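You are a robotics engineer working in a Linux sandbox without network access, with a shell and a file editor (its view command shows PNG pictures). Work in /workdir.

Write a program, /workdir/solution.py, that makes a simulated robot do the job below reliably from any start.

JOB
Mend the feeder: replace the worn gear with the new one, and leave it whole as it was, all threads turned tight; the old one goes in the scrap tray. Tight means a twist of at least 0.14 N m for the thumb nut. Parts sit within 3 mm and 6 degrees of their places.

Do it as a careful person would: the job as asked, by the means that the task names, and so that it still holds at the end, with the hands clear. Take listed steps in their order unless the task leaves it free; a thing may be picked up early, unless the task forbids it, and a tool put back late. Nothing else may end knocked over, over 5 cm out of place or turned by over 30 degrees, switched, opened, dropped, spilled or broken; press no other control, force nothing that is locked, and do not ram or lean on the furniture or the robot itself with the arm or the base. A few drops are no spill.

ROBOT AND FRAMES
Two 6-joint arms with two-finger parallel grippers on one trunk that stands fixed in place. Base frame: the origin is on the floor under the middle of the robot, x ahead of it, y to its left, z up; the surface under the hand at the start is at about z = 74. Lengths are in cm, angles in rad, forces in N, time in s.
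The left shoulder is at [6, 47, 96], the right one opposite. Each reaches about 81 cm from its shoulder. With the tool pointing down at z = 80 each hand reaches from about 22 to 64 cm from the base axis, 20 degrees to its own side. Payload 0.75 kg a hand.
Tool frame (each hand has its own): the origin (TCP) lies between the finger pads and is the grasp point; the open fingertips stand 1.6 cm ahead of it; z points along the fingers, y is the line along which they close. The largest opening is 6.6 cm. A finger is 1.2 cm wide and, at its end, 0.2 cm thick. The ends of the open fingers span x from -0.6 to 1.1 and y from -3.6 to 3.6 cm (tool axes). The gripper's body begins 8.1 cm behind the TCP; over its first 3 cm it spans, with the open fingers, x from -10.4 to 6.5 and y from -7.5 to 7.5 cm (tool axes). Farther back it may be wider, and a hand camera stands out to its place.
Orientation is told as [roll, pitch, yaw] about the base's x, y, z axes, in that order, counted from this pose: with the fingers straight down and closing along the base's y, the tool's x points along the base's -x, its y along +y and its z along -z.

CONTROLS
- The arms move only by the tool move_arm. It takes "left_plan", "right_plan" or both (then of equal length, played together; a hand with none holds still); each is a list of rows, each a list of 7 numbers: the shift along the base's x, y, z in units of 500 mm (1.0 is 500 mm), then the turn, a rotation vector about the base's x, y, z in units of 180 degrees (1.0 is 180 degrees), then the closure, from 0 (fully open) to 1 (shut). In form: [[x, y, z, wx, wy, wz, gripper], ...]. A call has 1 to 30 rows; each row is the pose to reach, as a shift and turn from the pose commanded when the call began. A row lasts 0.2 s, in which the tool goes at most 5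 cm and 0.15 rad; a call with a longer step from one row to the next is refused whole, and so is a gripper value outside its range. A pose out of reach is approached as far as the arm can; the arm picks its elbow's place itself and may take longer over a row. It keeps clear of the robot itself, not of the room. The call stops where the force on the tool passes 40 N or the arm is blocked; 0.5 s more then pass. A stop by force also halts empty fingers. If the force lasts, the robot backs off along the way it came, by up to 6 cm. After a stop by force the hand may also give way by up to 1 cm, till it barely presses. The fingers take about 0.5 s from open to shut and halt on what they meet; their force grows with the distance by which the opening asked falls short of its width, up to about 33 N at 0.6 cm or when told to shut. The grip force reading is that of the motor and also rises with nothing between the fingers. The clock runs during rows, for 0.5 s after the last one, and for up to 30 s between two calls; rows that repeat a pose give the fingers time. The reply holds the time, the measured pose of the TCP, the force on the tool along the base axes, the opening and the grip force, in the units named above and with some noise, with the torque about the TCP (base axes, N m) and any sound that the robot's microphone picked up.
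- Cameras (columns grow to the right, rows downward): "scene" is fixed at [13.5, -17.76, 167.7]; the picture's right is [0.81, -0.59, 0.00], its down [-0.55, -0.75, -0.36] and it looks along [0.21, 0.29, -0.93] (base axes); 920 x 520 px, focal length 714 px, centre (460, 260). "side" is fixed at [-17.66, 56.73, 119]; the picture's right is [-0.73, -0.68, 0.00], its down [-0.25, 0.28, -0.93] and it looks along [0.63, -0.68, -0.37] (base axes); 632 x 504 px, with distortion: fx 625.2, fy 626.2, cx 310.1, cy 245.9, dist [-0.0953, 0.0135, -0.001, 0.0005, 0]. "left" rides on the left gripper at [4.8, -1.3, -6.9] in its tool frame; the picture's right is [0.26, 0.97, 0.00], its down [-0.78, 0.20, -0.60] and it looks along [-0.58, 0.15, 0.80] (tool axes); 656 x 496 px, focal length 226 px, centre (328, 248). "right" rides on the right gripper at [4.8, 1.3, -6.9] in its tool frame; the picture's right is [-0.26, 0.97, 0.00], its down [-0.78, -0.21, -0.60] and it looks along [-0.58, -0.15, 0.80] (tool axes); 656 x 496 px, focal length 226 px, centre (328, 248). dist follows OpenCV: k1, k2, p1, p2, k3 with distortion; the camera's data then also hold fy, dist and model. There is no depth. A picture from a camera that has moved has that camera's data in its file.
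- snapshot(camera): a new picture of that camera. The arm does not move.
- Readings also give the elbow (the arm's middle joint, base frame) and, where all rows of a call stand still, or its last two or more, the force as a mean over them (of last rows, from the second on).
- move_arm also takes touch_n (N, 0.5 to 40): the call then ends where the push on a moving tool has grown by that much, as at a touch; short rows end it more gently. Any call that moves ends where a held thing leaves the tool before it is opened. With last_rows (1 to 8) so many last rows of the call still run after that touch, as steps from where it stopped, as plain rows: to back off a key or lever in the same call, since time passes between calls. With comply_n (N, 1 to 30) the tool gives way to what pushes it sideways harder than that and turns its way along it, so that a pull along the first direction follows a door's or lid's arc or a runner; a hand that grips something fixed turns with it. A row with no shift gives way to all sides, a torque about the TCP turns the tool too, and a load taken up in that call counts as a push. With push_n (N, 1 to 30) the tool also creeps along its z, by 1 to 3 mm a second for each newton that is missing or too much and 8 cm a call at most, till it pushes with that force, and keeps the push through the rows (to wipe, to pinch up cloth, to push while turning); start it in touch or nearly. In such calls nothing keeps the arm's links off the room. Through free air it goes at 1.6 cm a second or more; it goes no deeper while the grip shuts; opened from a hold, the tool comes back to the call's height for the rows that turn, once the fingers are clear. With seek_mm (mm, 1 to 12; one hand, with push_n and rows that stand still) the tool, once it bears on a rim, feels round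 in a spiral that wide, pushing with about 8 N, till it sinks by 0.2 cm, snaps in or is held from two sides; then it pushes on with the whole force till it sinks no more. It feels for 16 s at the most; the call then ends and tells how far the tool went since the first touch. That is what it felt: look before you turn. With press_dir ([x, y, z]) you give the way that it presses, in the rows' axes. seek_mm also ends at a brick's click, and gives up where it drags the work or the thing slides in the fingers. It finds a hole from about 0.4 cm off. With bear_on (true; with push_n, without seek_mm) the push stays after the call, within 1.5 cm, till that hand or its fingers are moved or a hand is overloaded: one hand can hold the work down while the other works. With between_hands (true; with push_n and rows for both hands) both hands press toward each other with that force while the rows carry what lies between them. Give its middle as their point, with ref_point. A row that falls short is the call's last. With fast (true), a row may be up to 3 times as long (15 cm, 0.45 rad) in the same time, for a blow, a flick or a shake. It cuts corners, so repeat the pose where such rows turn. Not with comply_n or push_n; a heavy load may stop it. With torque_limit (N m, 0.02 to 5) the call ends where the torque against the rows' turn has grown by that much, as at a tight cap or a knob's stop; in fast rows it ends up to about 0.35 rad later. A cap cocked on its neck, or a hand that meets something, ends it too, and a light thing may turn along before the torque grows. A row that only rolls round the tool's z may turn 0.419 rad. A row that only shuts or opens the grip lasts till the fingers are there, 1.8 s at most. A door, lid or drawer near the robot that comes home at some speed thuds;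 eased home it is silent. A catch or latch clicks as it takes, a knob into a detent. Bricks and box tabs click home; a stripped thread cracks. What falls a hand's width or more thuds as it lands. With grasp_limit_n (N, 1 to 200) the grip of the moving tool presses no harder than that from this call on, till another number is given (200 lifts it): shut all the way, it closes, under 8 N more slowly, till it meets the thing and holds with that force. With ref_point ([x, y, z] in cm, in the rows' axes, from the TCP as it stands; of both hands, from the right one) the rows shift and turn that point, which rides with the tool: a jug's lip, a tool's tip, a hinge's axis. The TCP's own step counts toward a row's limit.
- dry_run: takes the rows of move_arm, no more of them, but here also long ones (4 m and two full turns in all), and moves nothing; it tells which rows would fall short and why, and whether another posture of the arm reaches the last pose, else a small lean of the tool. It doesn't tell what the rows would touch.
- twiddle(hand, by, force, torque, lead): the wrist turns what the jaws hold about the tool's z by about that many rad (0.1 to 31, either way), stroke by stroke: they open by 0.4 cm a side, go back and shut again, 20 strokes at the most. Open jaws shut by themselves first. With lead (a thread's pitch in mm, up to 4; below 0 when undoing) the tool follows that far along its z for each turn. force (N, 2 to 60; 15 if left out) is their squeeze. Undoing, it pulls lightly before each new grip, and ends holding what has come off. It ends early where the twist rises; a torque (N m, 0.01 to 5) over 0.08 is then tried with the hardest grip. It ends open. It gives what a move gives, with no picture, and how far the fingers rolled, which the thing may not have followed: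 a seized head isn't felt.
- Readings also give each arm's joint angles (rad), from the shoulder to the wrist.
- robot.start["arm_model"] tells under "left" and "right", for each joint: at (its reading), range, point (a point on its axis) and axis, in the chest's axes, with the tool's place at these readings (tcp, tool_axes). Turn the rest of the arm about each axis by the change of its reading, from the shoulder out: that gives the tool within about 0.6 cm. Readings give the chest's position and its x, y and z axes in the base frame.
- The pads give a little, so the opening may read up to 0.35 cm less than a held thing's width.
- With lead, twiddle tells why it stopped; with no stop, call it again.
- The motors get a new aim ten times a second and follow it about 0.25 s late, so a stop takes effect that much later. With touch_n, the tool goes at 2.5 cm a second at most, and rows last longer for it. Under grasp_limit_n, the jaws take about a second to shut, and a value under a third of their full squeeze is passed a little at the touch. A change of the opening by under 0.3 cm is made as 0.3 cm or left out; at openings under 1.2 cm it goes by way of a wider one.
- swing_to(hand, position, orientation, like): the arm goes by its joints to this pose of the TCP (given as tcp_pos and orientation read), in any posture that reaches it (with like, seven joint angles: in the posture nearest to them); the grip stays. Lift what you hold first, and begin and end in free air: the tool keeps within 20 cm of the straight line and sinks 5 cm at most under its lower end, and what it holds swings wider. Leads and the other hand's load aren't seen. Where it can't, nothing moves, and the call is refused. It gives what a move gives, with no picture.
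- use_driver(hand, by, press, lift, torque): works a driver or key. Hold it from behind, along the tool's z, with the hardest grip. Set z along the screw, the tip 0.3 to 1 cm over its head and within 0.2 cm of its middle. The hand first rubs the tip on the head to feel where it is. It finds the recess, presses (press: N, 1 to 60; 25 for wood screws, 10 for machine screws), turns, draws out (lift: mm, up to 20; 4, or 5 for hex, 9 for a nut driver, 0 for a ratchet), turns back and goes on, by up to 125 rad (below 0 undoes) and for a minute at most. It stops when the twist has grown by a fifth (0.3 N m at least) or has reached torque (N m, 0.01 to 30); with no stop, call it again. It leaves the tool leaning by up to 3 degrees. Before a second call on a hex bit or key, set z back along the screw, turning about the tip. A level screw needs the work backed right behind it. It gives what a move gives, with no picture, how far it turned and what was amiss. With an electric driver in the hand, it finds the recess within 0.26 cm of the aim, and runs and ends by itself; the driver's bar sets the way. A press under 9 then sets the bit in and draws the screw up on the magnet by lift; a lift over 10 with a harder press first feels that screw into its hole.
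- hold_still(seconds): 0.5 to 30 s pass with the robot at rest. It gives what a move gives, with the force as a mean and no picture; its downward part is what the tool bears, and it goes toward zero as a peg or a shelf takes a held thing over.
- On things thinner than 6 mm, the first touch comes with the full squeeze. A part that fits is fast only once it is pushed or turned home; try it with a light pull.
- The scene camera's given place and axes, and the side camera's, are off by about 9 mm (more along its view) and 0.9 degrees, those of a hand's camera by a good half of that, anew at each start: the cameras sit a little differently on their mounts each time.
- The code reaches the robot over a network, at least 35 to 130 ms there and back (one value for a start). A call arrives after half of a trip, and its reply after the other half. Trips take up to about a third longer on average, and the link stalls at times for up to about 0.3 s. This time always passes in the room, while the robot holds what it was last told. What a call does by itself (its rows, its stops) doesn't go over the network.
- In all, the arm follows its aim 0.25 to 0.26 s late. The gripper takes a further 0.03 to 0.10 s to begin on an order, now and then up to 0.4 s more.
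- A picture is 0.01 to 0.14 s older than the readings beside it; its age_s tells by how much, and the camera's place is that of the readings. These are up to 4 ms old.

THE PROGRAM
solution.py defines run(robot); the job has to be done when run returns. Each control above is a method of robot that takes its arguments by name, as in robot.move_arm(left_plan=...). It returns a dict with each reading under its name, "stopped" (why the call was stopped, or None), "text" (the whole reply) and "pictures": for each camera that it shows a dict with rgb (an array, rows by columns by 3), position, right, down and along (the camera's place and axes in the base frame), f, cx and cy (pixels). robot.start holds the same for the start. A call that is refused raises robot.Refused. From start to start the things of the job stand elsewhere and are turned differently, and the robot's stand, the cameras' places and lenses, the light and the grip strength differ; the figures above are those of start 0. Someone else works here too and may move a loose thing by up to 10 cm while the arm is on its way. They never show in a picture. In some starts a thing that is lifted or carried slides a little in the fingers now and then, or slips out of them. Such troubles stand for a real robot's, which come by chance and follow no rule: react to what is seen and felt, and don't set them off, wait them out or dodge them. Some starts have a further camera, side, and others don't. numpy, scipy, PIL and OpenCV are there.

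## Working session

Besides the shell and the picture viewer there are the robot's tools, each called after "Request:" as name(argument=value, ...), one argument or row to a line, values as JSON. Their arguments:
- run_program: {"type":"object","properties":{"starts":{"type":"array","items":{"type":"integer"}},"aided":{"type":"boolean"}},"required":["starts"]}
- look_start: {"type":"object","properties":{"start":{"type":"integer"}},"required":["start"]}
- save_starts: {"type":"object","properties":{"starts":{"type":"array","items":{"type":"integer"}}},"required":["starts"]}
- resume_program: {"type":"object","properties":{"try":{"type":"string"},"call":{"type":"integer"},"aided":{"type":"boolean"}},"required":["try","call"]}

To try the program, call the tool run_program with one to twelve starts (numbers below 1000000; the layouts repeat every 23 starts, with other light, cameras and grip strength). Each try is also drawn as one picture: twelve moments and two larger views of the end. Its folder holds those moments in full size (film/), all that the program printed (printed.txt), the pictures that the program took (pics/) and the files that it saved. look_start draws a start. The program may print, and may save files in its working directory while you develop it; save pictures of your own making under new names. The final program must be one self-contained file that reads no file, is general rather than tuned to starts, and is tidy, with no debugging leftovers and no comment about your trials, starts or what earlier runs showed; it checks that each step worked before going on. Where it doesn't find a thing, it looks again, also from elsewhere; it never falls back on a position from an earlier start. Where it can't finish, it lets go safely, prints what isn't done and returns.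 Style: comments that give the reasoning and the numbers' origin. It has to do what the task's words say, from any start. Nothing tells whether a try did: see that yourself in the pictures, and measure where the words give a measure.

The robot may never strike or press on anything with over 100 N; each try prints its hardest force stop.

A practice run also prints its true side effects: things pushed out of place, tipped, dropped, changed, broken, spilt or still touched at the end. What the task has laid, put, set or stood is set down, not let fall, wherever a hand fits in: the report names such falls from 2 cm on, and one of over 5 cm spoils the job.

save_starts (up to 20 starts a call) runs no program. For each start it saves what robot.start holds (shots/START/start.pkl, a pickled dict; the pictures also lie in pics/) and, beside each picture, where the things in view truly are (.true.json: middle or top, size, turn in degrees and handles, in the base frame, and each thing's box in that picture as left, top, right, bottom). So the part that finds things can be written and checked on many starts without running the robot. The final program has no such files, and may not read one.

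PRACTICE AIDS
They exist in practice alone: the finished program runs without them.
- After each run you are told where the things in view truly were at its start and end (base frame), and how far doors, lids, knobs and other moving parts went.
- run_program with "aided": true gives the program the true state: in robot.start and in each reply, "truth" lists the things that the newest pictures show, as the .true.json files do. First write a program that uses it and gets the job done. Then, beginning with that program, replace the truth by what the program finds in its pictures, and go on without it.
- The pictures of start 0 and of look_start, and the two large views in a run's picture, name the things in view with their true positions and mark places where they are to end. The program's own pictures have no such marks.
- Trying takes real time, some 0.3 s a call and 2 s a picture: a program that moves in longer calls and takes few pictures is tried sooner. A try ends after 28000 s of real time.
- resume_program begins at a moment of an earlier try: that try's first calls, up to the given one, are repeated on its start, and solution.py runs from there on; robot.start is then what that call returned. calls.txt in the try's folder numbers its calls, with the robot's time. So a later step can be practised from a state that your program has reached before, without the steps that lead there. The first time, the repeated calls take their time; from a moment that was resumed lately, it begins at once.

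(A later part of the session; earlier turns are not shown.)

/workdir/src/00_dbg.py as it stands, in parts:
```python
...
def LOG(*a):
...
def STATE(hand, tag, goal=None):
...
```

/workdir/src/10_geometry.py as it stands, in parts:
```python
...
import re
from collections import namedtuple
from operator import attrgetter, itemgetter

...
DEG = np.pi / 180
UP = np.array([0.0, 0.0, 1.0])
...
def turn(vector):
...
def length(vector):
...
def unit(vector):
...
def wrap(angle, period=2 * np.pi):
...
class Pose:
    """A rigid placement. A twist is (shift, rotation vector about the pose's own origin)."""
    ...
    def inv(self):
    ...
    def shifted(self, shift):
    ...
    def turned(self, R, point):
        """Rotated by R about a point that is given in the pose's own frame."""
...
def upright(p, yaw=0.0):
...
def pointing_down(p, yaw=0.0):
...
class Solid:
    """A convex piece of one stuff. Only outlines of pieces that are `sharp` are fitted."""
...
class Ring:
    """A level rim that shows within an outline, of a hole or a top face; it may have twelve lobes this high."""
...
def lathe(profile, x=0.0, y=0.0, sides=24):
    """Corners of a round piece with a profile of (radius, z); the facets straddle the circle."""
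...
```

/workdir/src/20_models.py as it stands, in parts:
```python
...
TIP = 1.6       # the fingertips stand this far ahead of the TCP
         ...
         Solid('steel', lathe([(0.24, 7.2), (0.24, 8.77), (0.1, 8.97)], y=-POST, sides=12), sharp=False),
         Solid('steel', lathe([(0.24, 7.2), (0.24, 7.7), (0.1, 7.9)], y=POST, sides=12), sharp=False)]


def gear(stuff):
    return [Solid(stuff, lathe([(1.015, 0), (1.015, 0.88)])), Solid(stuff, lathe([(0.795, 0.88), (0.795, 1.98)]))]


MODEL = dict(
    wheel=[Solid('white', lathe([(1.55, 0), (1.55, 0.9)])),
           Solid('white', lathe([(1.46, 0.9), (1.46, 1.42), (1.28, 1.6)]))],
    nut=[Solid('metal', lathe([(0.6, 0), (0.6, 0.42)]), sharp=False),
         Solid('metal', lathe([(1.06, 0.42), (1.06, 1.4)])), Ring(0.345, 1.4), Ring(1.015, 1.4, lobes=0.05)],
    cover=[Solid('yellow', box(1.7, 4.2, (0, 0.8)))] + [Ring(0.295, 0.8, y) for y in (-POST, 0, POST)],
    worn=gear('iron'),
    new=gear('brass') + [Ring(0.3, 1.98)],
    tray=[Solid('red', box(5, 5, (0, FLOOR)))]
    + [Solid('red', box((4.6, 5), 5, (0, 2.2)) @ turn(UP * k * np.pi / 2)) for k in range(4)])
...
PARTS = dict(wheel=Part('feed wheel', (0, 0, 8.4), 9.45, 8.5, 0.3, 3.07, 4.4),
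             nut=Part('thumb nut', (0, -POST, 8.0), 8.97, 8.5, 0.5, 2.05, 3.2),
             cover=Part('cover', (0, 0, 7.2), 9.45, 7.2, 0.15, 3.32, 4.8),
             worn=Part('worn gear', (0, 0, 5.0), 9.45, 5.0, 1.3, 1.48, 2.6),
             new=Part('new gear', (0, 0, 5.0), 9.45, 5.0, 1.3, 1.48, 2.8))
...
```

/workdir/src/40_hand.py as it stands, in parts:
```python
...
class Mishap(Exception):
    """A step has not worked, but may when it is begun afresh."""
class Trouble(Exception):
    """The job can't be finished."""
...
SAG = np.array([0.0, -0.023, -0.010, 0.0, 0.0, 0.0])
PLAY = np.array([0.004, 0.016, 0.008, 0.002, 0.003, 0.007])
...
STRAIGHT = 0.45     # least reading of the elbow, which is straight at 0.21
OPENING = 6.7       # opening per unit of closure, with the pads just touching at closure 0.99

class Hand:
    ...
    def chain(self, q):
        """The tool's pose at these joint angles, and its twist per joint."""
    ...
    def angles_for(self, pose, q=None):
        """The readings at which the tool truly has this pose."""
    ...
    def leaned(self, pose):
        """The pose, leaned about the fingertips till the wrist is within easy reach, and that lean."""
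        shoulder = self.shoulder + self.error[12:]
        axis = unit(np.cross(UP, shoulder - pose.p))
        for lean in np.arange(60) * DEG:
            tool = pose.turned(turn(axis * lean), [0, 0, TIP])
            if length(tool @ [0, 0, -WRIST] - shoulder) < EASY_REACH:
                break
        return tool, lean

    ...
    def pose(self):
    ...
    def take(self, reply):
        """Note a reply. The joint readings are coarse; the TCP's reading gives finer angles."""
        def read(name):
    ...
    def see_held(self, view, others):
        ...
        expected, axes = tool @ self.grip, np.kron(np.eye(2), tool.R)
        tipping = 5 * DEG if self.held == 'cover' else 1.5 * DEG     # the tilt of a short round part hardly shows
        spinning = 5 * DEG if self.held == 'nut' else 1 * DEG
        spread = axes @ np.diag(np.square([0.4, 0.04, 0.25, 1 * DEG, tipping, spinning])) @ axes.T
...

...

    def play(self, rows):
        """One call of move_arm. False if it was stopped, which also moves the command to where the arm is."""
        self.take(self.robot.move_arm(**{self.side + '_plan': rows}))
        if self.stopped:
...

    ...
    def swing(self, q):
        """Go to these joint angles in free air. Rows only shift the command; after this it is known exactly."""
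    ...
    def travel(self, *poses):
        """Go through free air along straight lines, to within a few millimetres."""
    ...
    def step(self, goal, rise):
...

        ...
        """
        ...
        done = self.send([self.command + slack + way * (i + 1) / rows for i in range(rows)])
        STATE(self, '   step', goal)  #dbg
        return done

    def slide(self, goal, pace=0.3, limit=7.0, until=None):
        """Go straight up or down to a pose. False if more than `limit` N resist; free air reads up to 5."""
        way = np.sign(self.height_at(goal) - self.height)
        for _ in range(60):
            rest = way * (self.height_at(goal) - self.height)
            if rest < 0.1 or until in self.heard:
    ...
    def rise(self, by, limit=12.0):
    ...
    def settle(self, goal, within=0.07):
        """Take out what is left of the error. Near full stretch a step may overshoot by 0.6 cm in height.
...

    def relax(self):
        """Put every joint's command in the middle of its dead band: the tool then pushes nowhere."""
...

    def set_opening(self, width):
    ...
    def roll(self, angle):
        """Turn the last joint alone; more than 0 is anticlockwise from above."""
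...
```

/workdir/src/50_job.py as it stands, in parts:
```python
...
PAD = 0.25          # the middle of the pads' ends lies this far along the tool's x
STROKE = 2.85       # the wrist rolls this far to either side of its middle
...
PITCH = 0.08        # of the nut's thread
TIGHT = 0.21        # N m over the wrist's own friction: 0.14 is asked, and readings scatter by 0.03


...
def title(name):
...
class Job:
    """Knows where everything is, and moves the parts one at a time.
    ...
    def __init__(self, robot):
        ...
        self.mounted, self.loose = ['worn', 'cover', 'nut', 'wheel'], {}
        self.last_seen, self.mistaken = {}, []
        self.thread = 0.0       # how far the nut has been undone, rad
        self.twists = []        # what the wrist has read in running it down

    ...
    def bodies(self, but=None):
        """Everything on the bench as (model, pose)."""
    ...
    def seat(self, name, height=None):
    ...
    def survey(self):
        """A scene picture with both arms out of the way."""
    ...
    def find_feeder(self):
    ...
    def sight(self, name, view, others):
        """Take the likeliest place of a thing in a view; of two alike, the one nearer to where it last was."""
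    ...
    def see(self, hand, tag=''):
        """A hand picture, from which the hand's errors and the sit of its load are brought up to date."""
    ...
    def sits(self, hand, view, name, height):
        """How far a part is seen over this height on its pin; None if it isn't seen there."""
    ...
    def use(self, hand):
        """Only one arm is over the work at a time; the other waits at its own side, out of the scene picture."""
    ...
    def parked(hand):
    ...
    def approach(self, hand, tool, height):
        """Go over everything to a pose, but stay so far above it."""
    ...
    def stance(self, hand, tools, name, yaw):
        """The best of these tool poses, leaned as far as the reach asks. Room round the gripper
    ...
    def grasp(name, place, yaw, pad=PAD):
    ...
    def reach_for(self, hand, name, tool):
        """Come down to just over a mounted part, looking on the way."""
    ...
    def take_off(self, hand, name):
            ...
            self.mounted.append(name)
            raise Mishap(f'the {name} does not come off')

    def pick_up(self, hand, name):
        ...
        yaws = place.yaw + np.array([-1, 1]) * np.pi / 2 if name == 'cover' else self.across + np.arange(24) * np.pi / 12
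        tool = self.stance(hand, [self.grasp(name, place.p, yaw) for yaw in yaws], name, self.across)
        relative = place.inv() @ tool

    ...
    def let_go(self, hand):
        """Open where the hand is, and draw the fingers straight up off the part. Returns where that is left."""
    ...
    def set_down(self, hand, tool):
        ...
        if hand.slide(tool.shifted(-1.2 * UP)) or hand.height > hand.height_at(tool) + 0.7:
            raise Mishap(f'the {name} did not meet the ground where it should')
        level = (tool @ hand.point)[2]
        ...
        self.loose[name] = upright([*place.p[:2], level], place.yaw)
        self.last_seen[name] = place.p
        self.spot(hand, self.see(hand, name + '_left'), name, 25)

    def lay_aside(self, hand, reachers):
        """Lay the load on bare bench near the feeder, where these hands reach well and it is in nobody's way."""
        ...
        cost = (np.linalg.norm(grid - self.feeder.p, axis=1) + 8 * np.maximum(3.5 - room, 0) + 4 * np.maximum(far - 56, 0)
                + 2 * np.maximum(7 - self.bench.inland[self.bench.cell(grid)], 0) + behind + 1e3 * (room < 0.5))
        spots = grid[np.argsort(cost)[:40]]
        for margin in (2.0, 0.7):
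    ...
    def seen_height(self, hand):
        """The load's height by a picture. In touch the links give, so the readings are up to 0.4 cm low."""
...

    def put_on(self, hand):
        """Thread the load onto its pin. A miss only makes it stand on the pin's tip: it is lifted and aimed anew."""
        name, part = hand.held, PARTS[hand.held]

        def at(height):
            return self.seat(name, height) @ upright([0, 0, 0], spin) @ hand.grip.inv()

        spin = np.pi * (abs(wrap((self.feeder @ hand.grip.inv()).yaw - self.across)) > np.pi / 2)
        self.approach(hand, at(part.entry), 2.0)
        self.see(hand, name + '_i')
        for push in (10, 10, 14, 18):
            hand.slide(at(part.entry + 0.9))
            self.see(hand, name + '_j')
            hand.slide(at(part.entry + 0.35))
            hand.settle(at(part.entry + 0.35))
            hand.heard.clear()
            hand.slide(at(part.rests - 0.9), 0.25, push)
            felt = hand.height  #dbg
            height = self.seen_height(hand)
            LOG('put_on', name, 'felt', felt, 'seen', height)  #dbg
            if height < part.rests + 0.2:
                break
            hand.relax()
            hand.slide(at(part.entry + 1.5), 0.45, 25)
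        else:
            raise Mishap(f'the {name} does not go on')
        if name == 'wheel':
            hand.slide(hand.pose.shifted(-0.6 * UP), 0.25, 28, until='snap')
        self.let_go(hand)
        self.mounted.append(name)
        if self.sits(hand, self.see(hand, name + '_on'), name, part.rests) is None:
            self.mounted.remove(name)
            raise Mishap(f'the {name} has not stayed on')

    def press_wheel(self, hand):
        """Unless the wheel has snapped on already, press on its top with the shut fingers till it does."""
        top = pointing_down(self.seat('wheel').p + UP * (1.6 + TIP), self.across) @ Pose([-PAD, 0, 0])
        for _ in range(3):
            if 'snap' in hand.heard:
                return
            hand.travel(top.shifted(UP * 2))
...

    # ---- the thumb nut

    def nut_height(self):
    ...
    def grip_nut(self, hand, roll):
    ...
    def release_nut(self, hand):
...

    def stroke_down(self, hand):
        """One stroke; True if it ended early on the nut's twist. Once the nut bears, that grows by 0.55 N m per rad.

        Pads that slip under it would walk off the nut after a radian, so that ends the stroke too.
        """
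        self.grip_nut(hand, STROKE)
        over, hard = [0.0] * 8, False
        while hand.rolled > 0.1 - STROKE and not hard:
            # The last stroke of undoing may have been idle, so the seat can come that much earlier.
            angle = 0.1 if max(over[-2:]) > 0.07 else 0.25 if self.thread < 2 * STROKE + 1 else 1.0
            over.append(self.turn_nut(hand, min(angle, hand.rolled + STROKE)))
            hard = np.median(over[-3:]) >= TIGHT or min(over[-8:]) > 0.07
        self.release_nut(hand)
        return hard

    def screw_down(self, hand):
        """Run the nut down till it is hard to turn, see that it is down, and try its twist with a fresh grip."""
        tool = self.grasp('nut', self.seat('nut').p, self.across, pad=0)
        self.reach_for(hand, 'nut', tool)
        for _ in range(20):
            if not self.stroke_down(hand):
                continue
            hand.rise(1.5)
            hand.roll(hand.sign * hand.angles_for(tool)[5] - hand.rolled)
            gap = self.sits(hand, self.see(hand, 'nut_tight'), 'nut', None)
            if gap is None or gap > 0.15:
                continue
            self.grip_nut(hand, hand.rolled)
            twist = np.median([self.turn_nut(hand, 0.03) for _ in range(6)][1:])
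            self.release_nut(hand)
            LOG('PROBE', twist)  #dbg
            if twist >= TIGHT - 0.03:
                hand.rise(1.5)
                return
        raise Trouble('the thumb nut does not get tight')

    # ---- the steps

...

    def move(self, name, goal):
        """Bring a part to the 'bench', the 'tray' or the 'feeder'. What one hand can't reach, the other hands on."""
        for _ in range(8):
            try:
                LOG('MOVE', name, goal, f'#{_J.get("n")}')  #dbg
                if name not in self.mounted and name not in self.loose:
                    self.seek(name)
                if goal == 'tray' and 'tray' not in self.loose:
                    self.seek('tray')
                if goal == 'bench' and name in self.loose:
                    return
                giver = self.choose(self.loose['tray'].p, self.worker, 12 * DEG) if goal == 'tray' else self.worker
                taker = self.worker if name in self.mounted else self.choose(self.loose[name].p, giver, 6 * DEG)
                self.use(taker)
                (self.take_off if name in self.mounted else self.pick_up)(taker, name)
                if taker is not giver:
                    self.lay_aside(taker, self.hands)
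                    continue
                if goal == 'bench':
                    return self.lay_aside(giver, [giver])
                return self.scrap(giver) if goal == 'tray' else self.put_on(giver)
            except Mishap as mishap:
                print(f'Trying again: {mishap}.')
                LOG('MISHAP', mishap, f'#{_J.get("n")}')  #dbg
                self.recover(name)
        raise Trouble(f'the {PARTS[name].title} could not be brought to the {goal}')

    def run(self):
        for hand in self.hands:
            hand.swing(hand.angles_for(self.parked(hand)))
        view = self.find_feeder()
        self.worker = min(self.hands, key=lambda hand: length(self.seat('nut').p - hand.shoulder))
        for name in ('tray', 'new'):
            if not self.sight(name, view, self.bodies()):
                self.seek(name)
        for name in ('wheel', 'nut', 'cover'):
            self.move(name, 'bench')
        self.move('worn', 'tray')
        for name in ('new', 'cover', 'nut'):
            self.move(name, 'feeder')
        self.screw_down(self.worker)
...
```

```bash
cd /workdir && for s in 0 2 3 4 5 8 9 10 11 12; do echo "== $s"; grep "screw #\|PROBE\|^shut\|^sits nut" runs/017_start$s/log.txt | awk '/screw/{printf "%s:%s ",$3,$7} /PROBE/{print "PROBE",$2} /^shut/{printf "| "} /^sits/{printf "SITS "}' | tr -s '| ' | awk '{n=split($0,a," "); s=""; for(i=(n>24?n-24:1);i<=n;i++) s=s" "a[i]; print s}' | head -4; done; cat dev/sum.sh
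```

```text
== 0
 4.52:0.00 4.27:-0.02 4.02:0.01 3.77:-0.02 3.52:-0.03 3.27:-0.00 3.02:-0.02 2.77:-0.02 2.52:-0.01 2.27:-0.02 2.02:0.11 1.92:0.19 1.82:0.10 1.72:0.22 1.62:0.25 SITS | 1.59:0.26 1.56:0.28 1.53:0.27 1.50:0.27 1.47:0.26 1.44:0.20 PROBE 0.27
 |
== 2
 4.50:-0.01 4.25:-0.03 4.00:-0.00 3.75:-0.03 3.50:-0.02 3.25:-0.04 3.00:0.01 2.75:-0.00 2.50:-0.01 2.25:0.01 2.00:0.04 1.75:0.10 1.65:0.16 1.55:0.27 1.45:0.27 SITS | 1.42:0.30 1.39:0.31 1.36:0.29 1.33:0.27 1.30:0.27 1.27:0.27 PROBE 0.27
 |
== 3
 4.70:0.01 4.45:0.03 4.20:-0.02 3.95:-0.03 3.70:0.02 3.45:0.04 3.20:0.01 2.95:-0.03 2.70:0.03 2.45:-0.06 2.20:0.02 1.95:0.09 1.85:0.14 1.75:0.26 1.65:0.27 SITS | 1.62:0.17 1.59:0.27 1.56:0.29 1.53:0.28 1.50:0.25 1.47:0.30 PROBE 0.28
 |
== 4
 5.00:0.01 4.75:0.02 4.50:-0.06 4.25:0.02 4.00:0.01 3.75:0.05 3.50:-0.02 3.25:0.06 3.00:-0.01 2.75:0.02 2.50:0.01 2.25:0.13 2.15:0.17 2.05:0.24 1.95:0.28 SITS | 1.92:0.11 1.89:0.17 1.86:0.12 1.83:0.18 1.80:0.09 1.77:0.15 PROBE 0.15
 | 1.52:0.20 1.42:0.23 1.32:0.28 SITS | 1.07:0.18 0.97:0.15 0.87:0.32 0.77:0.37 SITS | 0.74:0.23 0.71:0.22 0.68:0.18 0.65:0.16 0.62:0.16 0.59:0.13 PROBE 0.16
 | 0.34:0.30 0.24:0.16 0.14:0.17 0.04:0.21 -0.06:0.32 SITS | -0.09:0.22 -0.12:0.27 -0.15:0.23 -0.18:0.19 -0.21:0.20 -0.24:0.18 PROBE 0.20
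 |
== 5
 4.52:-0.04 4.27:0.01 4.02:-0.00 3.77:0.01 3.52:-0.02 3.27:0.02 3.02:0.00 2.77:0.01 2.52:0.02 2.27:-0.03 2.02:0.03 1.77:0.10 1.67:0.17 1.57:0.27 1.47:0.27 SITS | 1.44:0.21 1.41:0.23 1.38:0.21 1.35:0.20 1.32:0.19 1.29:0.19 PROBE 0.20
 | |
== 8
 4.73:0.03 4.48:-0.05 4.23:0.01 3.98:-0.02 3.73:-0.02 3.48:-0.02 3.23:-0.01 2.98:0.00 2.73:-0.02 2.48:-0.01 2.23:-0.03 1.98:0.17 1.88:0.18 1.78:0.22 1.68:0.22 SITS | 1.65:0.23 1.62:0.25 1.59:0.25 1.56:0.30 1.53:0.31 1.50:0.28 PROBE 0.28
 |
== 9
 4.75:0.02 4.50:-0.00 4.25:0.03 4.00:-0.03 3.75:0.01 3.50:0.01 3.25:0.00 3.00:0.01 2.75:-0.01 2.50:0.02 2.25:0.01 2.00:0.07 1.90:0.17 1.80:0.22 1.70:0.29 SITS | 1.67:0.19 1.64:0.12 1.61:0.13 1.58:0.15 1.55:0.20 1.52:0.24 PROBE 0.15
 | 1.27:0.28 1.17:0.27 SITS | 1.14:0.20 1.11:0.20 1.08:0.11 1.05:0.15 1.02:0.16 0.99:0.08 PROBE 0.15
 | 0.74:0.26 0.64:0.30 SITS | 0.61:0.22 0.58:0.22 0.55:0.21 0.52:0.11 0.49:0.14 0.46:0.15 PROBE 0.15
 | 0.21:0.16 0.11:0.29 0.01:0.32 SITS | -0.02:0.24 -0.05:0.24 -0.08:0.19 -0.11:0.21 -0.14:0.13 -0.17:0.10 PROBE 0.19
== 10
 4.79:-0.03 4.54:-0.02 4.29:-0.02 4.04:0.02 3.79:-0.04 3.54:0.02 3.29:-0.01 3.04:-0.03 2.79:-0.02 2.54:0.00 2.29:-0.02 2.04:0.08 1.94:0.14 1.84:0.24 1.74:0.33 SITS | 1.71:0.21 1.68:0.25 1.65:0.28 1.62:0.28 1.59:0.30 1.56:0.32 PROBE 0.28
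 |
== 11
 4.97:0.03 4.72:-0.01 4.47:0.03 4.22:0.04 3.97:0.03 3.72:0.05 3.47:0.03 3.22:0.02 2.97:-0.00 2.72:0.03 2.47:0.01 2.22:0.12 2.12:0.19 2.02:0.25 1.92:0.35 SITS | 1.89:0.21 1.86:0.24 1.83:0.20 1.80:0.18 1.77:0.17 1.74:0.14 PROBE 0.18
 | 1.49:0.19 1.39:0.23 1.29:0.32 SITS | 1.26:0.23 1.23:0.23 1.20:0.22 1.17:0.17 1.14:0.16 1.11:0.17 PROBE 0.17
 | 0.86:0.18 0.76:0.20 0.66:0.36 0.56:0.28 SITS | 0.53:0.23 0.50:0.23 0.47:0.22 0.44:0.21 0.41:0.14 0.38:0.12 PROBE 0.21
 |
== 12
 4.98:-0.02 4.73:-0.00 4.48:-0.02 4.23:0.01 3.98:0.01 3.73:0.05 3.48:-0.03 3.23:0.02 2.98:-0.00 2.73:0.02 2.48:-0.02 2.23:0.13 2.13:0.21 2.03:0.28 1.93:0.35 SITS | 1.90:0.20 1.87:0.22 1.84:0.12 1.81:0.13 1.78:0.11 1.75:0.05 PROBE 0.12
 | 1.50:0.16 1.40:0.19 1.30:0.30 1.20:-0.00 1.10:0.14 1.00:0.26 0.90:-0.03 0.80:-0.09 0.55:0.06
#!/bin/bash
# sum.sh NNN : one block per start
for r in $(ls -d /workdir/runs/$1_start* | sort -t t -k3 -V); do
echo "== $(basename $r) $(grep -E '^(DONE|FAILED)' $r/log.txt) | $(grep '^put_on' $r/log.txt | awk '{printf "%s %s/%s ", $2, $4, $6}') | $(grep '^PROBE' $r/log.txt | tr '\n' ' ') thr $(grep '^  screw' $r/log.txt | tail -1 | awk '{print $3}')"
grep -E '^(MISHAP|NOTE)' $r/log.txt | grep -v "heard: a pop\|heard: pop\|heard: snap\|heard: a snap" | cut -c1-200 | head -${2:-8}
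done
```

```bash
cd /workdir && python3 - <<'E'
import re
def sub(path, old, new, count=1):
    s = open(path).read()
    assert s.count(old) >= 1, (path, old)
    assert count != 1 or s.count(old) == 1, ('many', path, old)
    open(path, 'w').write(s.replace(old, new))

M = 'src/20_models.py'
sub(M, '''def gear(stuff):
    return [Solid(stuff, lathe([(1.015, 0), (1.015, 0.88)])), Solid(stuff, lathe([(0.795, 0.88), (0.795, 1.98)]))]


MODEL''', 'MODEL')
sub(M, '''sides=12), sharp=False)]


MODEL''', '''sides=12), sharp=False)]

MODEL''')
sub(M, '''    worn=gear('iron'),
    new=gear('brass') + [Ring(0.3, 1.98)],
''', '''    worn=[Solid('iron', lathe([(1.015, 0), (1.015, 0.88)])), Solid('iron', lathe([(0.795, 0.88), (0.795, 1.98)]))],
    new=[Solid('brass', lathe([(1.0, 0.05), (1.0, 0.88)])),
         Solid('brass', lathe([(0.795, 0.88), (0.795, 1.95), (0.765, 2.0)])), Ring(0.344, 2.0), Ring(0.765, 2.0)],
''')

H = 'src/40_hand.py'
sub(H, '''        tipping = 5 * DEG if self.held == 'cover' else 1.5 * DEG     # the tilt of a short round part hardly shows
''', '''        tipping = dict(cover=5, new=3).get(self.held, 1.5) * DEG     # the tilt of the other parts hardly shows
''')
sub(H, '''OPENING = 6.7 ''', '''TRUNK = 26.0        # low down, the robot keeps an upright tool this far ahead of its trunk (dry runs: 25.3)
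OPENING = 6.7 ''')
sub(H, '''        """The pose, leaned about the fingertips till the wrist is within easy reach, and that lean."""
        shoulder''', '''        """The pose, leaned about the fingertips till the wrist is within easy reach, and that lean.

        Near the trunk it leans the other way: each 6 degrees let the fingertips come 1 cm closer.
        """
        lean = min(6 * (TRUNK - self.chain(self.angles_for(pose))[0].p[0]), 24) * DEG
        if lean > 0:
            return pose.turned(turn([0, lean, 0]), [0, 0, TIP]), lean
        shoulder''')
sub(H, '''    def play(self, rows):
        """One call of move_arm. False if it was stopped, which also moves the command to where the arm is."""
        self.take(self.robot.move_arm(**{self.side + '_plan': rows}))''', '''    def play(self, rows, **options):
        """One call of move_arm. False if it was stopped, which also moves the command to where the arm is."""
        self.take(self.robot.move_arm(**{self.side + '_plan': rows}, **options))''')
sub(H, '''        STATE(self, '   step', goal)  #dbg
        return done
''', '''        STATE(self, '   step', goal)  #dbg
        # The shoulder pushes with 0.6 N for each mrad of lead. With far less, the robot has held the rows back.
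        if (self.command - self.q)[1] > 0.012 + 0.0016 * max(self.bearing, 0):
            LOG('NOTE held back')  #dbg
            self.command = self.q + SAG + [0, PLAY[1], 0, 0, 0, 0]
            return False
        return done
''')
sub(H, '''    def relax(self):''', '''    def feel(self):
        """Let the robot feel round for the hole in a 3 mm spiral, and push the load down into it."""
        down = self.chain(self.angles_for(self.pose.shifted(-UP)))[0].p - self.chain(self.q)[0].p
        self.play([[0] * 6 + [self.closure]] * 2, push_n=10, seek_mm=3, press_dir=unit(down).tolist())
        STATE(self, 'felt')  #dbg

    def relax(self):''')

J = 'src/50_job.py'
s = open(J).read()
a = s.index('    def put_on(self, hand):'); b = s.index('    # ---- the thumb nut')
s = s[:a] + '''    def put_on(self, hand):
        """Thread the load onto its pin. Where it stays on the pin's tip, the hole is felt for; then it is aimed anew."""
        name, part = hand.held, PARTS[hand.held]

        def at(height):
            return self.seat(name, height).shifted(FAULT(name)) @ upright([0, 0, 0], spin) @ hand.grip.inv()  #dbg
            return self.seat(name, height) @ upright([0, 0, 0], spin) @ hand.grip.inv()

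        def down():
            felt = hand.height; height = self.seen_height(hand); LOG('put_on', name, 'felt', felt, 'seen', height)  #dbg
            return height < part.rests + 0.2  #dbg
            return self.seen_height(hand) < part.rests + 0.2

        spin = np.pi * (abs(wrap((self.feeder @ hand.grip.inv()).yaw - self.across)) > np.pi / 2)
        self.approach(hand, at(part.entry), 2.0)
        self.see(hand, name + '_i')
        for _ in range(3):
            hand.slide(at(part.entry + 0.9))
            self.see(hand, name + '_j')
            hand.slide(at(part.entry + 0.35))
            hand.settle(at(part.entry + 0.35))
            hand.heard.clear()
            hand.slide(at(part.rests - 0.9), 0.25, 8)
            if down():
                break
            hand.feel()
            if down():
                break
            hand.relax()
            hand.slide(at(part.entry + 1.5), 0.45, 25)
            hand.swing(hand.command)
        else:
            raise Mishap(f'the {part.title} does not go on')
        if name == 'wheel':
            hand.slide(hand.pose.shifted(-0.6 * UP), 0.25, 28, until='snap')
            self.snapped = 'snap' in hand.heard
        self.let_go(hand)
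        self.mounted.append(name)
        if self.sits(hand, self.see(hand, name + '_on'), name, part.rests) is None:
            raise Mishap(f'the {part.title} has not stayed on')

    def press_wheel(self, hand):
        """Press on the wheel's top with the shut fingers, till it is heard to snap on."""
        top = pointing_down(self.seat('wheel').p + UP * (1.6 + TIP), self.across) @ Pose([-PAD, 0, 0])
        self.approach(hand, top, 2.0)
        hand.set_opening(0.2)
        hand.swing(hand.command)
        hand.heard.clear()
        hand.slide(top.shifted(-1.0 * UP), 0.25, 35, until='snap')
        self.snapped = 'snap' in hand.heard
        hand.relax()
        hand.travel(top.shifted(UP * 2))
        if not self.snapped:
            raise Mishap('the feed wheel was not heard to snap on')

''' + s[b:]
a = s.index('    def stroke_down(self, hand):'); b = s.index('    # ---- the steps')
s = s[:a] + '''    def stroke_down(self, hand):
        """One stroke; True if it ended early on the nut's twist. Once the nut bears, that grows by 0.7 N m per rad.

        Pads that slip under it would walk off the nut after a radian, so 0.7 rad of twisting end it too.
        """
        self.grip_nut(hand, STROKE)
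        over, hard = [0.0] * 7, False
        while hand.rolled > 0.1 - STROKE and not hard:
            # The last stroke of undoing may have been idle, so the seat can come that much earlier.
            angle = 0.1 if max(over[-3:]) > 0.07 else 0.25 if self.thread < 2 * STROKE + 1 else 1.0
            over.append(self.turn_nut(hand, min(angle, hand.rolled + STROKE)))
            hard = np.median(over[-3:]) >= TIGHT or over[-7] > 0.07 and np.mean(over[-7:]) > 0.07
        self.release_nut(hand)
        return hard

    def screw_down(self, hand):
        """Run the nut down till it is hard to turn, see that it is down, and try its twist with a fresh grip."""
        tool = self.grasp('nut', self.seat('nut', self.nut_height()).p, self.across, pad=0)
        self.reach_for(hand, 'nut', tool)
        if not any(self.stroke_down(hand) for _ in range(12)):
            raise Mishap('the thumb nut does not get tight')
        hand.rise(1.5)
        hand.roll(hand.sign * hand.angles_for(tool)[5] - hand.rolled)
        gap = self.sits(hand, self.see(hand, 'nut_tight'), 'nut', None)
        if gap is None or gap > 0.15:
            raise Mishap('the thumb nut is hard to turn, but not down')
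        self.grip_nut(hand, hand.rolled)
        twist = max(self.turn_nut(hand, 0.04) for _ in range(2))
        self.release_nut(hand)
        hand.rise(1.5)
        LOG('PROBE', twist)  #dbg
        if twist < ASKED:
            raise Mishap('the thumb nut has given way when tried')
        self.tight = True

''' + s[b:]
a = s.index('    def move(self, name, goal):')
s = s[:a] + '''    def move(self, name, goal):
        """Bring a part to the 'bench', the 'tray' or the 'feeder'. What one hand can't reach, the other hands on."""
        giver = self.choose(self.loose['tray'].p, self.worker, 12 * DEG) if goal == 'tray' else self.worker
        taker = self.worker if name in self.mounted else self.choose(self.loose[name].p, giver, 6 * DEG)
        self.use(taker)
        (self.take_off if name in self.mounted else self.pick_up)(taker, name)
        if taker is not giver:
            self.lay_aside(taker, self.hands)
        elif goal == 'bench':
            self.lay_aside(giver, [giver])
        else:
            (self.scrap if goal == 'tray' else self.put_on)(giver)

    def fasten(self, name):
        self.use(self.worker)
        (self.screw_down if name == 'nut' else self.press_wheel)(self.worker)

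    def scrapped(self):
        both = 'tray' in self.loose and 'worn' in self.loose
        return both and np.abs(self.loose['tray'].inv() @ self.loose['worn'].p)[:2].max() < 4.6

    def to_do(self):
        """What is not done yet, in its order, as (words, thing, step)."""
        steps = [('find', name, partial(self.seek, name)) for name in ['tray', *PARTS]
                 if name not in self.mounted and name not in self.loose]
        stripping = 'worn' in self.mounted
        if stripping:
            steps += [('take off', name, partial(self.move, name, 'bench')) for name in self.mounted[:0:-1]]
        if not self.scrapped():
            steps.append(('scrap', 'worn', partial(self.move, 'worn', 'tray')))
        for name in ('new', 'cover', 'nut', 'wheel'):
            if stripping or name not in self.mounted:
                steps.append(('put on', name, partial(self.move, name, 'feeder')))
            if name in ('nut', 'wheel') and not (self.tight if name == 'nut' else self.snapped):
                steps.append(('fasten', name, partial(self.fasten, name)))
        return steps

    def run(self):
        for hand in self.hands:
            hand.swing(hand.angles_for(self.parked(hand)))
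        view = self.find_feeder()
        self.worker = min(self.hands, key=lambda hand: length(self.seat('nut').p - hand.shoulder))
        for name in ('tray', 'new'):
            self.sight(name, view, self.bodies())
        tries = Counter()
        while self.to_do():
            words, name, step = self.to_do()[0]
            tries[words, name] += 1
            if tries[words, name] > 8:
                raise Trouble(f'all tries to {words} the {title(name)} have failed')
            try:
                LOG('MOVE', words, name, f'#{_J.get("n")}')  #dbg
                step()
            except (Mishap, self.robot.Refused) as mishap:
                print(f'Trying again: {mishap}.')
                LOG('MISHAP', mishap, f'#{_J.get("n")}')  #dbg
                self.recover(name)
        self.survey()
        LOG('DONE', f'#{_J.get("n")}')  #dbg


def run(robot):
    job = Job(robot)
    try:
        job.run()
    except (Trouble, Mishap) as trouble:
        print(f'Not finished: {trouble}.')
        LOG('FAILED', trouble)  #dbg
'''
open(J, 'w').write(s)
sub(J, '''TIGHT = 0.21        # N m over the wrist's own friction: 0.14 is asked, and readings scatter by 0.03
''', '''ASKED = 0.14        # N m on the nut
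TIGHT = 0.21        # what it is turned to, as readings scatter by 0.03
''')
sub(J, '''        self.last_seen, self.mistaken = {}, []
''', '''        self.last_seen, self.mistaken, self.laid_with = {}, [], {}
        self.tight = self.snapped = False
''')
sub(J, '''        tool = self.stance(hand, [self.grasp(name, place.p, yaw) for yaw in yaws], name, self.across)
''', '''        tool = self.stance(hand, [self.grasp(name, place.p, yaw) for yaw in yaws], name, self.laid_with.get(name, self.across))
''')
sub(J, '''        self.last_seen[name] = place.p
        self.spot''', '''        self.last_seen[name], self.laid_with[name] = place.p, tool.yaw
        self.spot''')
sub(J, '''+ behind + 1e3 * (room < 0.5))''', '''+ behind
                + 1e3 * (room < 0.5) + 10 * np.maximum(TRUNK + 3.5 - grid[:, 0], 0))''')
sub(J, "raise Mishap(f'the {name} does not come off')", "raise Mishap(f'the {title(name)} does not come off')")
sub(J, "raise Mishap(f'the {name} did not meet", "raise Mishap(f'the {title(name)} did not meet")
sub('src/10_geometry.py', "from collections import namedtuple\n", "from collections import Counter, namedtuple\nfrom functools import partial\n")
open('src/00_dbg.py','a').write('''def FAULT(name):
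    return _J.get('fault', {}).get(name, _np.zeros(3))
''')
E
cat dev/build.sh
cat > dev/x_fault.py <<'E'

_J['fault'] = dict(new=np.array([0.25, 0.1, 0]), cover=np.array([-0.15, 0.2, 0]), nut=np.array([0.1, -0.25, 0]), wheel=np.array([-0.2, -0.15, 0]))
E
dev/build.sh dev/x_fault.py; python3 -c "import ast;ast.parse(open('solution.py').read())"
```

```text
#!/bin/bash
cd /workdir; cat src/*.py "$@" > solution.py; python3 -m py_compile solution.py
```

Request:
run_program(
  starts=[1013,1014,1015,1016],
  aided=true,
)

```text
start 1013: the program ran to its end; ended at 656 s after 626 calls; force stops 0; side effects: none; picture: runs/022_start1013/film.png
truly, at the start (base frame, cm): new gear middle [54.4, 24.4, 75.4], turned -99.0 degrees; feeder cover middle [51.0, 10.0, 81.6], turned -90.0 degrees; thumb nut middle [51.0, 6.7, 82.7], turned -90.0 degrees; feed wheel middle [51.0, 10.0, 83.2], turned -90.0 degrees; worn gear middle [51.0, 10.0, 80.0], turned -90.0 degrees; scrap tray top [39.7, 18.2, 74.4], turned 70.0 degrees; scrap tray middle [39.7, 18.2, 75.1], turned 70.0 degrees; blue fuse middle [47.5, 40.2, 75.8], turned -90.0 degrees; spares dish middle [54.4, 24.4, 74.6], turned -99.0 degrees; terminal block middle [53.0, 40.2, 75.8], turned -90.0 degrees; red fuse middle [47.5, 45.8, 75.8], turned -90.0 degrees; module stand middle [53.0, 43.0, 74.7], turned -90.0 degrees; terminal block middle [53.0, 45.8, 75.8], turned -90.0 degrees; memory card middle [58.5, 43.0, 76.2], turned -90.0 degrees
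truly, at the end (base frame, cm): new gear middle [51.0, 10.0, 80.0], turned -100.0 degrees; feeder cover middle [51.0, 10.0, 81.6], turned -90.0 degrees; thumb nut middle [51.0, 6.7, 82.7], turned -157.0 degrees; feed wheel middle [51.0, 10.0, 83.2], turned -90.0 degrees; worn gear middle [39.6, 18.3, 75.4], turned -89.0 degrees; scrap tray top [39.7, 18.2, 74.4], turned 70.0 degrees; red fuse middle [47.5, 45.8, 75.8], turned -90.0 degrees; blue fuse middle [47.5, 40.2, 75.8], turned -90.0 degrees; fan bridge middle [37.0, 64.0, 74.7], turned -87.0 degrees; terminal block middle [53.0, 45.8, 75.8], turned -90.0 degrees; terminal block middle [53.0, 40.2, 75.8], turned -90.0 degrees; module stand middle [53.0, 43.0, 74.7], turned -90.0 degrees; memory card middle [58.5, 43.0, 76.2], turned -90.0 degrees; scrap tray middle [39.7, 18.2, 75.1], turned 70.0 degrees; printer controller middle [53.5, 64.0, 76.5], turned -90.0 degrees; spares dish middle [54.5, 24.4, 74.6], turned -99.0 degrees

start 1014: the program ran to its end; ended at 996 s after 800 calls; force stops 1, the hardest at 48 N; side effects: none; picture: runs/022_start1014/film.png
truly, at the start (base frame, cm): new gear middle [33.4, 24.8, 75.4], turned -58.0 degrees; feeder cover middle [41.0, 15.0, 81.6], turned -90.0 degrees; thumb nut middle [41.0, 11.7, 82.7], turned -90.0 degrees; feed wheel middle [41.0, 15.0, 83.2], turned -90.0 degrees; worn gear middle [41.0, 15.0, 80.0], turned -90.0 degrees; scrap tray top [34.8, 4.7, 74.4], turned -79.0 degrees; scrap tray middle [34.8, 4.7, 75.1], turned -79.0 degrees; blue fuse middle [37.5, 45.2, 75.8], turned -90.0 degrees; spares dish middle [33.4, 24.8, 74.6], turned -58.0 degrees; terminal block middle [43.0, 45.2, 75.8], turned -90.0 degrees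; red fuse middle [37.5, 50.8, 75.8], turned -90.0 degrees; terminal block middle [43.0, 50.8, 75.8], turned -90.0 degrees; module stand middle [43.0, 48.0, 74.7], turned -90.0 degrees; memory card middle [48.5, 48.0, 76.2], turned -90.0 degrees
truly, at the end (base frame, cm): new gear middle [41.0, 15.0, 80.0], turned -59.0 degrees; feeder cover middle [41.0, 15.0, 81.6], turned -90.0 degrees; thumb nut middle [41.0, 11.7, 82.7], turned -149.0 degrees; feed wheel middle [41.0, 15.0, 83.2], turned -92.0 degrees; worn gear middle [34.7, 4.5, 75.4], turned -90.0 degrees; scrap tray top [34.8, 4.6, 74.4], turned -79.0 degrees; blue fuse middle [37.5, 45.2, 75.8], turned -90.0 degrees; red fuse middle [37.5, 50.8, 75.8], turned -90.0 degrees; terminal block middle [43.0, 45.2, 75.8], turned -90.0 degrees; terminal block middle [43.0, 50.8, 75.8], turned -90.0 degrees; module stand middle [43.0, 48.0, 74.7], turned -90.0 degrees; memory card middle [48.5, 48.0, 76.2], turned -90.0 degrees; spares dish middle [33.5, 24.8, 74.6], turned -58.0 degrees; fan bridge middle [27.0, 69.0, 74.7], turned -87.0 degrees; printer controller middle [43.5, 69.0, 76.5], turned -90.0 degrees
Trying again: the feed wheel does not go on.
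Trying again: the feed wheel does not go on.

start 1015: the program ran to its end; ended at 641 s after 586 calls; force stops 0; side effects: none; picture: runs/022_start1015/film.png
truly, at the start (base frame, cm): new gear middle [37.9, 21.8, 75.4], turned -74.0 degrees; feeder cover middle [46.0, 15.0, 81.6], turned -90.0 degrees; thumb nut middle [46.0, 11.7, 82.7], turned -90.0 degrees; feed wheel middle [46.0, 15.0, 83.2], turned -90.0 degrees; worn gear middle [46.0, 15.0, 80.0], turned -90.0 degrees; scrap tray top [48.8, 2.4, 74.4], turned 43.0 degrees; scrap tray middle [48.8, 2.4, 75.1], turned 43.0 degrees; blue fuse middle [42.5, 45.2, 75.8], turned -90.0 degrees; terminal block middle [48.0, 45.2, 75.8], turned -90.0 degrees; spares dish middle [37.9, 21.8, 74.6], turned -74.0 degrees; red fuse middle [42.5, 50.8, 75.8], turned -90.0 degrees; terminal block middle [48.0, 50.8, 75.8], turned -90.0 degrees; memory card middle [53.5, 48.0, 76.2], turned -90.0 degrees; module stand middle [48.0, 48.0, 74.7], turned -90.0 degrees; feeder leaflet middle [69.9, 16.1, 87.3], turned -93.0 degrees
truly, at the end (base frame, cm): new gear middle [46.0, 15.0, 80.0], turned -74.0 degrees; feeder cover middle [46.1, 14.9, 81.6], turned -90.0 degrees; thumb nut middle [46.0, 11.7, 82.7], turned -178.0 degrees; feed wheel middle [46.0, 15.0, 83.2], turned -89.0 degrees; worn gear middle [47.9, 3.1, 75.4], turned -30.0 degrees; scrap tray top [48.8, 2.3, 74.4], turned 43.0 degrees; blue fuse middle [42.5, 45.2, 75.8], turned -90.0 degrees; red fuse middle [42.5, 50.8, 75.8], turned -90.0 degrees; terminal block middle [48.0, 45.2, 75.8], turned -90.0 degrees; terminal block middle [48.0, 50.8, 75.8], turned -90.0 degrees; module stand middle [48.0, 48.0, 74.7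], turned -90.0 degrees; memory card middle [53.5, 48.0, 76.2], turned -90.0 degrees; spares dish middle [37.8, 21.8, 74.6], turned -74.0 degrees; printer controller middle [48.5, 69.0, 76.5], turned -90.0 degrees

start 1016: the program ran to its end; ended at 722 s after 649 calls; force stops 0; side effects: none; picture: runs/022_start1016/film.png
truly, at the start (base frame, cm): new gear middle [27.4, 14.5, 75.4], turned -111.0 degrees; feeder cover middle [41.0, 0.0, 81.6], turned -90.0 degrees; thumb nut middle [41.0, -3.3, 82.7], turned -90.0 degrees; feed wheel middle [41.0, 0.0, 83.2], turned -90.0 degrees; worn gear middle [41.0, 0.0, 80.0], turned -90.0 degrees; scrap tray top [40.6, -13.6, 74.4], turned -106.0 degrees; scrap tray middle [40.6, -13.6, 75.1], turned -106.0 degrees; spares dish middle [27.4, 14.5, 74.6], turned -111.0 degrees; blue fuse middle [37.5, 30.2, 75.8], turned -90.0 degrees; terminal block middle [43.0, 30.2, 75.8], turned -90.0 degrees; red fuse middle [37.5, 35.8, 75.8], turned -90.0 degrees; module stand middle [43.0, 33.0, 74.7], turned -90.0 degrees; terminal block middle [43.0, 35.8, 75.8], turned -90.0 degrees; feeder leaflet middle [61.7, -0.4, 87.3], turned -90.0 degrees; memory card middle [48.5, 33.0, 76.2], turned -90.0 degrees
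truly, at the end (base frame, cm): new gear middle [41.0, 0.0, 80.0], turned 147.0 degrees; feeder cover middle [41.0, 0.0, 81.6], turned -90.0 degrees; thumb nut middle [41.0, -3.3, 82.7], turned 65.0 degrees; feed wheel middle [41.0, 0.0, 83.2], turned -91.0 degrees; worn gear middle [40.5, -13.5, 75.4], turned -90.0 degrees; scrap tray top [40.6, -13.6, 74.4], turned -106.0 degrees; red fuse middle [37.5, 35.8, 75.8], turned -90.0 degrees; fan bridge middle [27.0, 54.0, 74.7], turned -87.0 degrees; blue fuse middle [37.5, 30.2, 75.8], turned -90.0 degrees; terminal block middle [43.0, 35.8, 75.8], turned -90.0 degrees; terminal block middle [43.0, 30.2, 75.8], turned -90.0 degrees; module stand middle [43.0, 33.0, 74.7], turned -90.0 degrees; printer controller middle [43.5, 54.0, 76.5], turned -90.0 degrees; memory card middle [48.5, 33.0, 76.2], turned -90.0 degrees; spares dish middle [27.4, 14.5, 74.6], turned -111.0 degrees; stepper driver middle [38.5, 71.6, 75.7], turned -86.0 degrees
```

```bash
cd /workdir; dev/sum.sh 022 14 | cut -c1-330; grep -h "^felt" runs/022*/log.txt | cut -c1-170
```

```text
== 022_start1013 DONE #626 | new 9.39/9.37 new 4.97/4.93 cover 7.12/7.15 nut 8.91/8.89 nut 8.37/8.29 wheel 9.38/9.43 wheel 8.50/8.57  | PROBE 0.20  thr 2.26
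NOTE 300 left stopped in row 2 (left hand): it sank and bears again, or is held from two sides; the commanded pose is now the measured one ['the left tool went since the first touch: [-0.3, -0.06, -4.
NOTE 403 left stopped in row 2 (left hand): it sank and bears again, or is held from two sides; the commanded pose is now the measured one ['the left tool went since the first touch: [-0.04, 0.41, -0.
NOTE 602 left stopped in row 2 (left hand): it sank and bears again, or is held from two sides; the commanded pose is now the measured one ['the left tool went since the first touch: [0.05, 0.27, -0.9
NOTE held back
== 022_start1014 DONE #800 | new 9.15/8.89 new 4.84/5.01 cover 7.21/7.22 nut 8.85/8.87 nut 8.38/8.39 wheel 9.38/9.45 wheel 9.36/9.43 wheel 9.34/9.40 wheel 9.36/9.41 wheel 9.33/9.41 wheel 9.34/9.40 wheel 9.41/9.45 wheel 9.36/9.36 wheel 9.31/9.37 wheel 9.35/9.33 wheel 9.28/9.36 wheel 9.30/9.38 wheel 9.35/9.42 wheel 9.32/9.41 wheel
NOTE 271 left None ['the left tool went since the first touch: [0.0, -0.01, -0.08]']
NOTE 273 left stopped in row 1 (left hand): the force on the tool passed its limit at 48 N (the readings are from after the stop); the commanded pose is now the measured one ['stopped in row 1 (left h
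NOTE 368 left None ['the left tool went since the first touch: [-0.13, 0.37, -0.47]']
NOTE 552 left None ['the left tool went since the first touch: [0.1, -0.05, -0.04]']
NOTE 572 left None ['the left tool went since the first touch: [0.05, 0.02, -0.01]']
NOTE 591 left None ['the left tool went since the first touch: [0.02, 0.0, 0.0]']
MISHAP the feed wheel does not go on #598
NOTE 658 left None ['the left tool went since the first touch: [0.02, 0.08, -0.06]']
NOTE 680 left None ['the left tool went since the first touch: [0.04, -0.05, -0.01]']
NOTE 699 left None ['the left tool went since the first touch: [0.02, -0.03, 0.0]']
MISHAP the feed wheel does not go on #705
NOTE 762 left None ['the left tool went since the first touch: [0.12, -0.01, -0.04]']
NOTE 783 left None ['the left tool went since the first touch: [0.17, 0.27, -0.93]']
== 022_start1015 DONE #586 | new 9.47/9.36 new 4.95/4.93 cover 7.67/7.68 cover 7.16/7.17 nut 8.84/8.96 nut 8.44/8.50 wheel 9.23/9.30 wheel 8.49/8.55  | PROBE 0.20  thr 1.91
NOTE 277 left stopped in row 2 (left hand): it sank and bears again, or is held from two sides; the commanded pose is now the measured one ['the left tool went since the first touch: [-0.3, 0.0, -4.43
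NOTE 327 left stopped in row 2 (left hand): it sank and bears again, or is held from two sides; the commanded pose is now the measured one ['the left tool went since the first touch: [0.03, 0.0, -0.51
NOTE 374 left None ['the left tool went since the first touch: [-0.26, 0.37, -0.52]']
NOTE 566 left stopped in row 2 (left hand): it sank and bears again, or is held from two sides; the commanded pose is now the measured one ['the left tool went since the first touch: [0.0, 0.14, -0.82
== 022_start1016 DONE #649 | new 9.45/9.36 new 4.99/4.90 cover 9.48/9.50 cover 9.48/9.45 cover 9.49/9.42 cover 7.32/7.27 nut 8.47/8.47 wheel 8.51/8.54  | PROBE 0.25  thr 1.98
NOTE 327 right stopped in row 2 (right hand): it sank and bears again, or is held from two sides; the commanded pose is now the measured one ['the right tool went since the first touch: [-0.26, -0.27,
NOTE 371 right None ['the right tool went since the first touch: [-0.16, -0.31, -0.01]']
NOTE 392 right stopped in row 2 (right hand): it sank and bears again, or is held from two sides; the commanded pose is now the measured one ['the right tool went since the first touch: [0.15, -0.29, 
felt #300 p [0.06 0.02 4.97] off  lean [-1.6  0.8] B 7.4 F [ 4 -3] tw -0.09 w 1.47 q2 0.73 lead [0 0 0 0 0 0]
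felt #403 p [ 0.13 -3.4   8.37] off  lean [-5.3  3.9] B 9.3 F [ 1 -2] tw -0.02 w 2.10 q2 0.68 lead [0 0 0 0 0 0]
felt #602 p [-0.02  0.09  8.5 ] off  lean [0.3 1.1] B 9.6 F [ 1 -1] tw -0.01 w 3.07 q2 0.67 lead [0 0 0 0 0 0]
felt #271 p [ 0.14 -0.01  4.84] off  lean [ 0.2 -0.3] B 9.8 F [-4  1] tw 0.15 w 1.47 q2 1.52 lead [ -5 -69 -40  -9  91  10]
felt #368 p [ 0.01 -3.19  8.38] off  lean [-1.9  0.5] B 9.5 F [ 2 -1] tw 0.14 w 2.07 q2 1.41 lead [  1  27 -74  -2  73   7]
felt #552 p [-0.09 -0.24  9.36] off  lean [0.5 1.2] B 10.3 F [-1  0] tw 0.15 w 3.08 q2 1.47 lead [ 4 -2  4  1 -8  0]
felt #572 p [-0.07 -0.16  9.36] off  lean [0.1 0.1] B 10.3 F [-1  0] tw 0.16 w 3.08 q2 1.47 lead [  0  -3   8  -4 -11   5]
felt #591 p [-0.18 -0.17  9.34] off  lean [ 0.4 -0.9] B 10.3 F [-2  1] tw 0.16 w 3.08 q2 1.48 lead [ 1 -5  5 -4 -9 13]
felt #658 p [-0.12 -0.13  9.36] off  lean [-0.1  1. ] B 10.1 F [-1  0] tw 0.07 w 3.08 q2 1.48 lead [ 4  2 -8 -2  0 16]
felt #680 p [-0.05 -0.22  9.35] off  lean [0.3 0.2] B 10.2 F [-1  0] tw 0.18 w 3.08 q2 1.46 lead [  3  -5  10  -3 -17  11]
felt #699 p [-0.15 -0.19  9.3 ] off  lean [ 0.4 -0. ] B 10.2 F [-1  1] tw 0.21 w 3.08 q2 1.48 lead [ 2  2 -8  0  3  1]
felt #762 p [-0.06 -0.16  9.32] off  lean [0.4 1. ] B 10.2 F [-1  0] tw 0.16 w 3.08 q2 1.47 lead [ 6 -2 -4  2  1 -3]
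felt #783 p [0.04 0.09 8.45] off  lean [-0.3  1.1] B 10.2 F [-2  0] tw 0.04 w 3.08 q2 1.51 lead [ 10  -1 -31  -3  45  20]
felt #277 p [ 0.04 -0.17  4.95] off  lean [-1.4  4.3] B 7.6 F [ 2 -1] tw -0.02 w 1.46 q2 1.40 lead [0 0 0 0 0 0]
felt #327 p [-0.02  0.13  7.16] off  lean [ 0.5 -1.2] B 7.9 F [ 2 -1] tw 0.07 w 3.34 q2 1.32 lead [0 0 0 0 0 0]
felt #374 p [-0.05 -3.22  8.44] off  lean [-1.4  1.5] B 9.4 F [ 2 -1] tw 0.14 w 2.06 q2 1.19 lead [  2  21 -58   6  52  -2]
felt #566 p [-0.02  0.04  8.49] off  lean [-1.   1.1] B 10.2 F [-2  3] tw 0.02 w 3.07 q2 1.32 lead [0 0 0 0 0 0]
felt #327 p [ 0.05 -0.02  4.99] off  lean [-1.1 -1.7] B 7.0 F [2 3] tw -0.04 w 1.47 q2 0.75 lead [0 0 0 0 0 0]
felt #371 p [-0.23  0.08  9.48] off  lean [-0.5 -2. ] B 10.0 F [0 0] tw 0.09 w 3.33 q2 0.68 lead [   6   47 -101   -1   58    4]
felt #392 p [ 0.03 -0.03  7.32] off  lean [-0.1 -0.5] B 8.7 F [1 1] tw -0.00 w 3.33 q2 0.65 lead [0 0 0 0 0 0]
```

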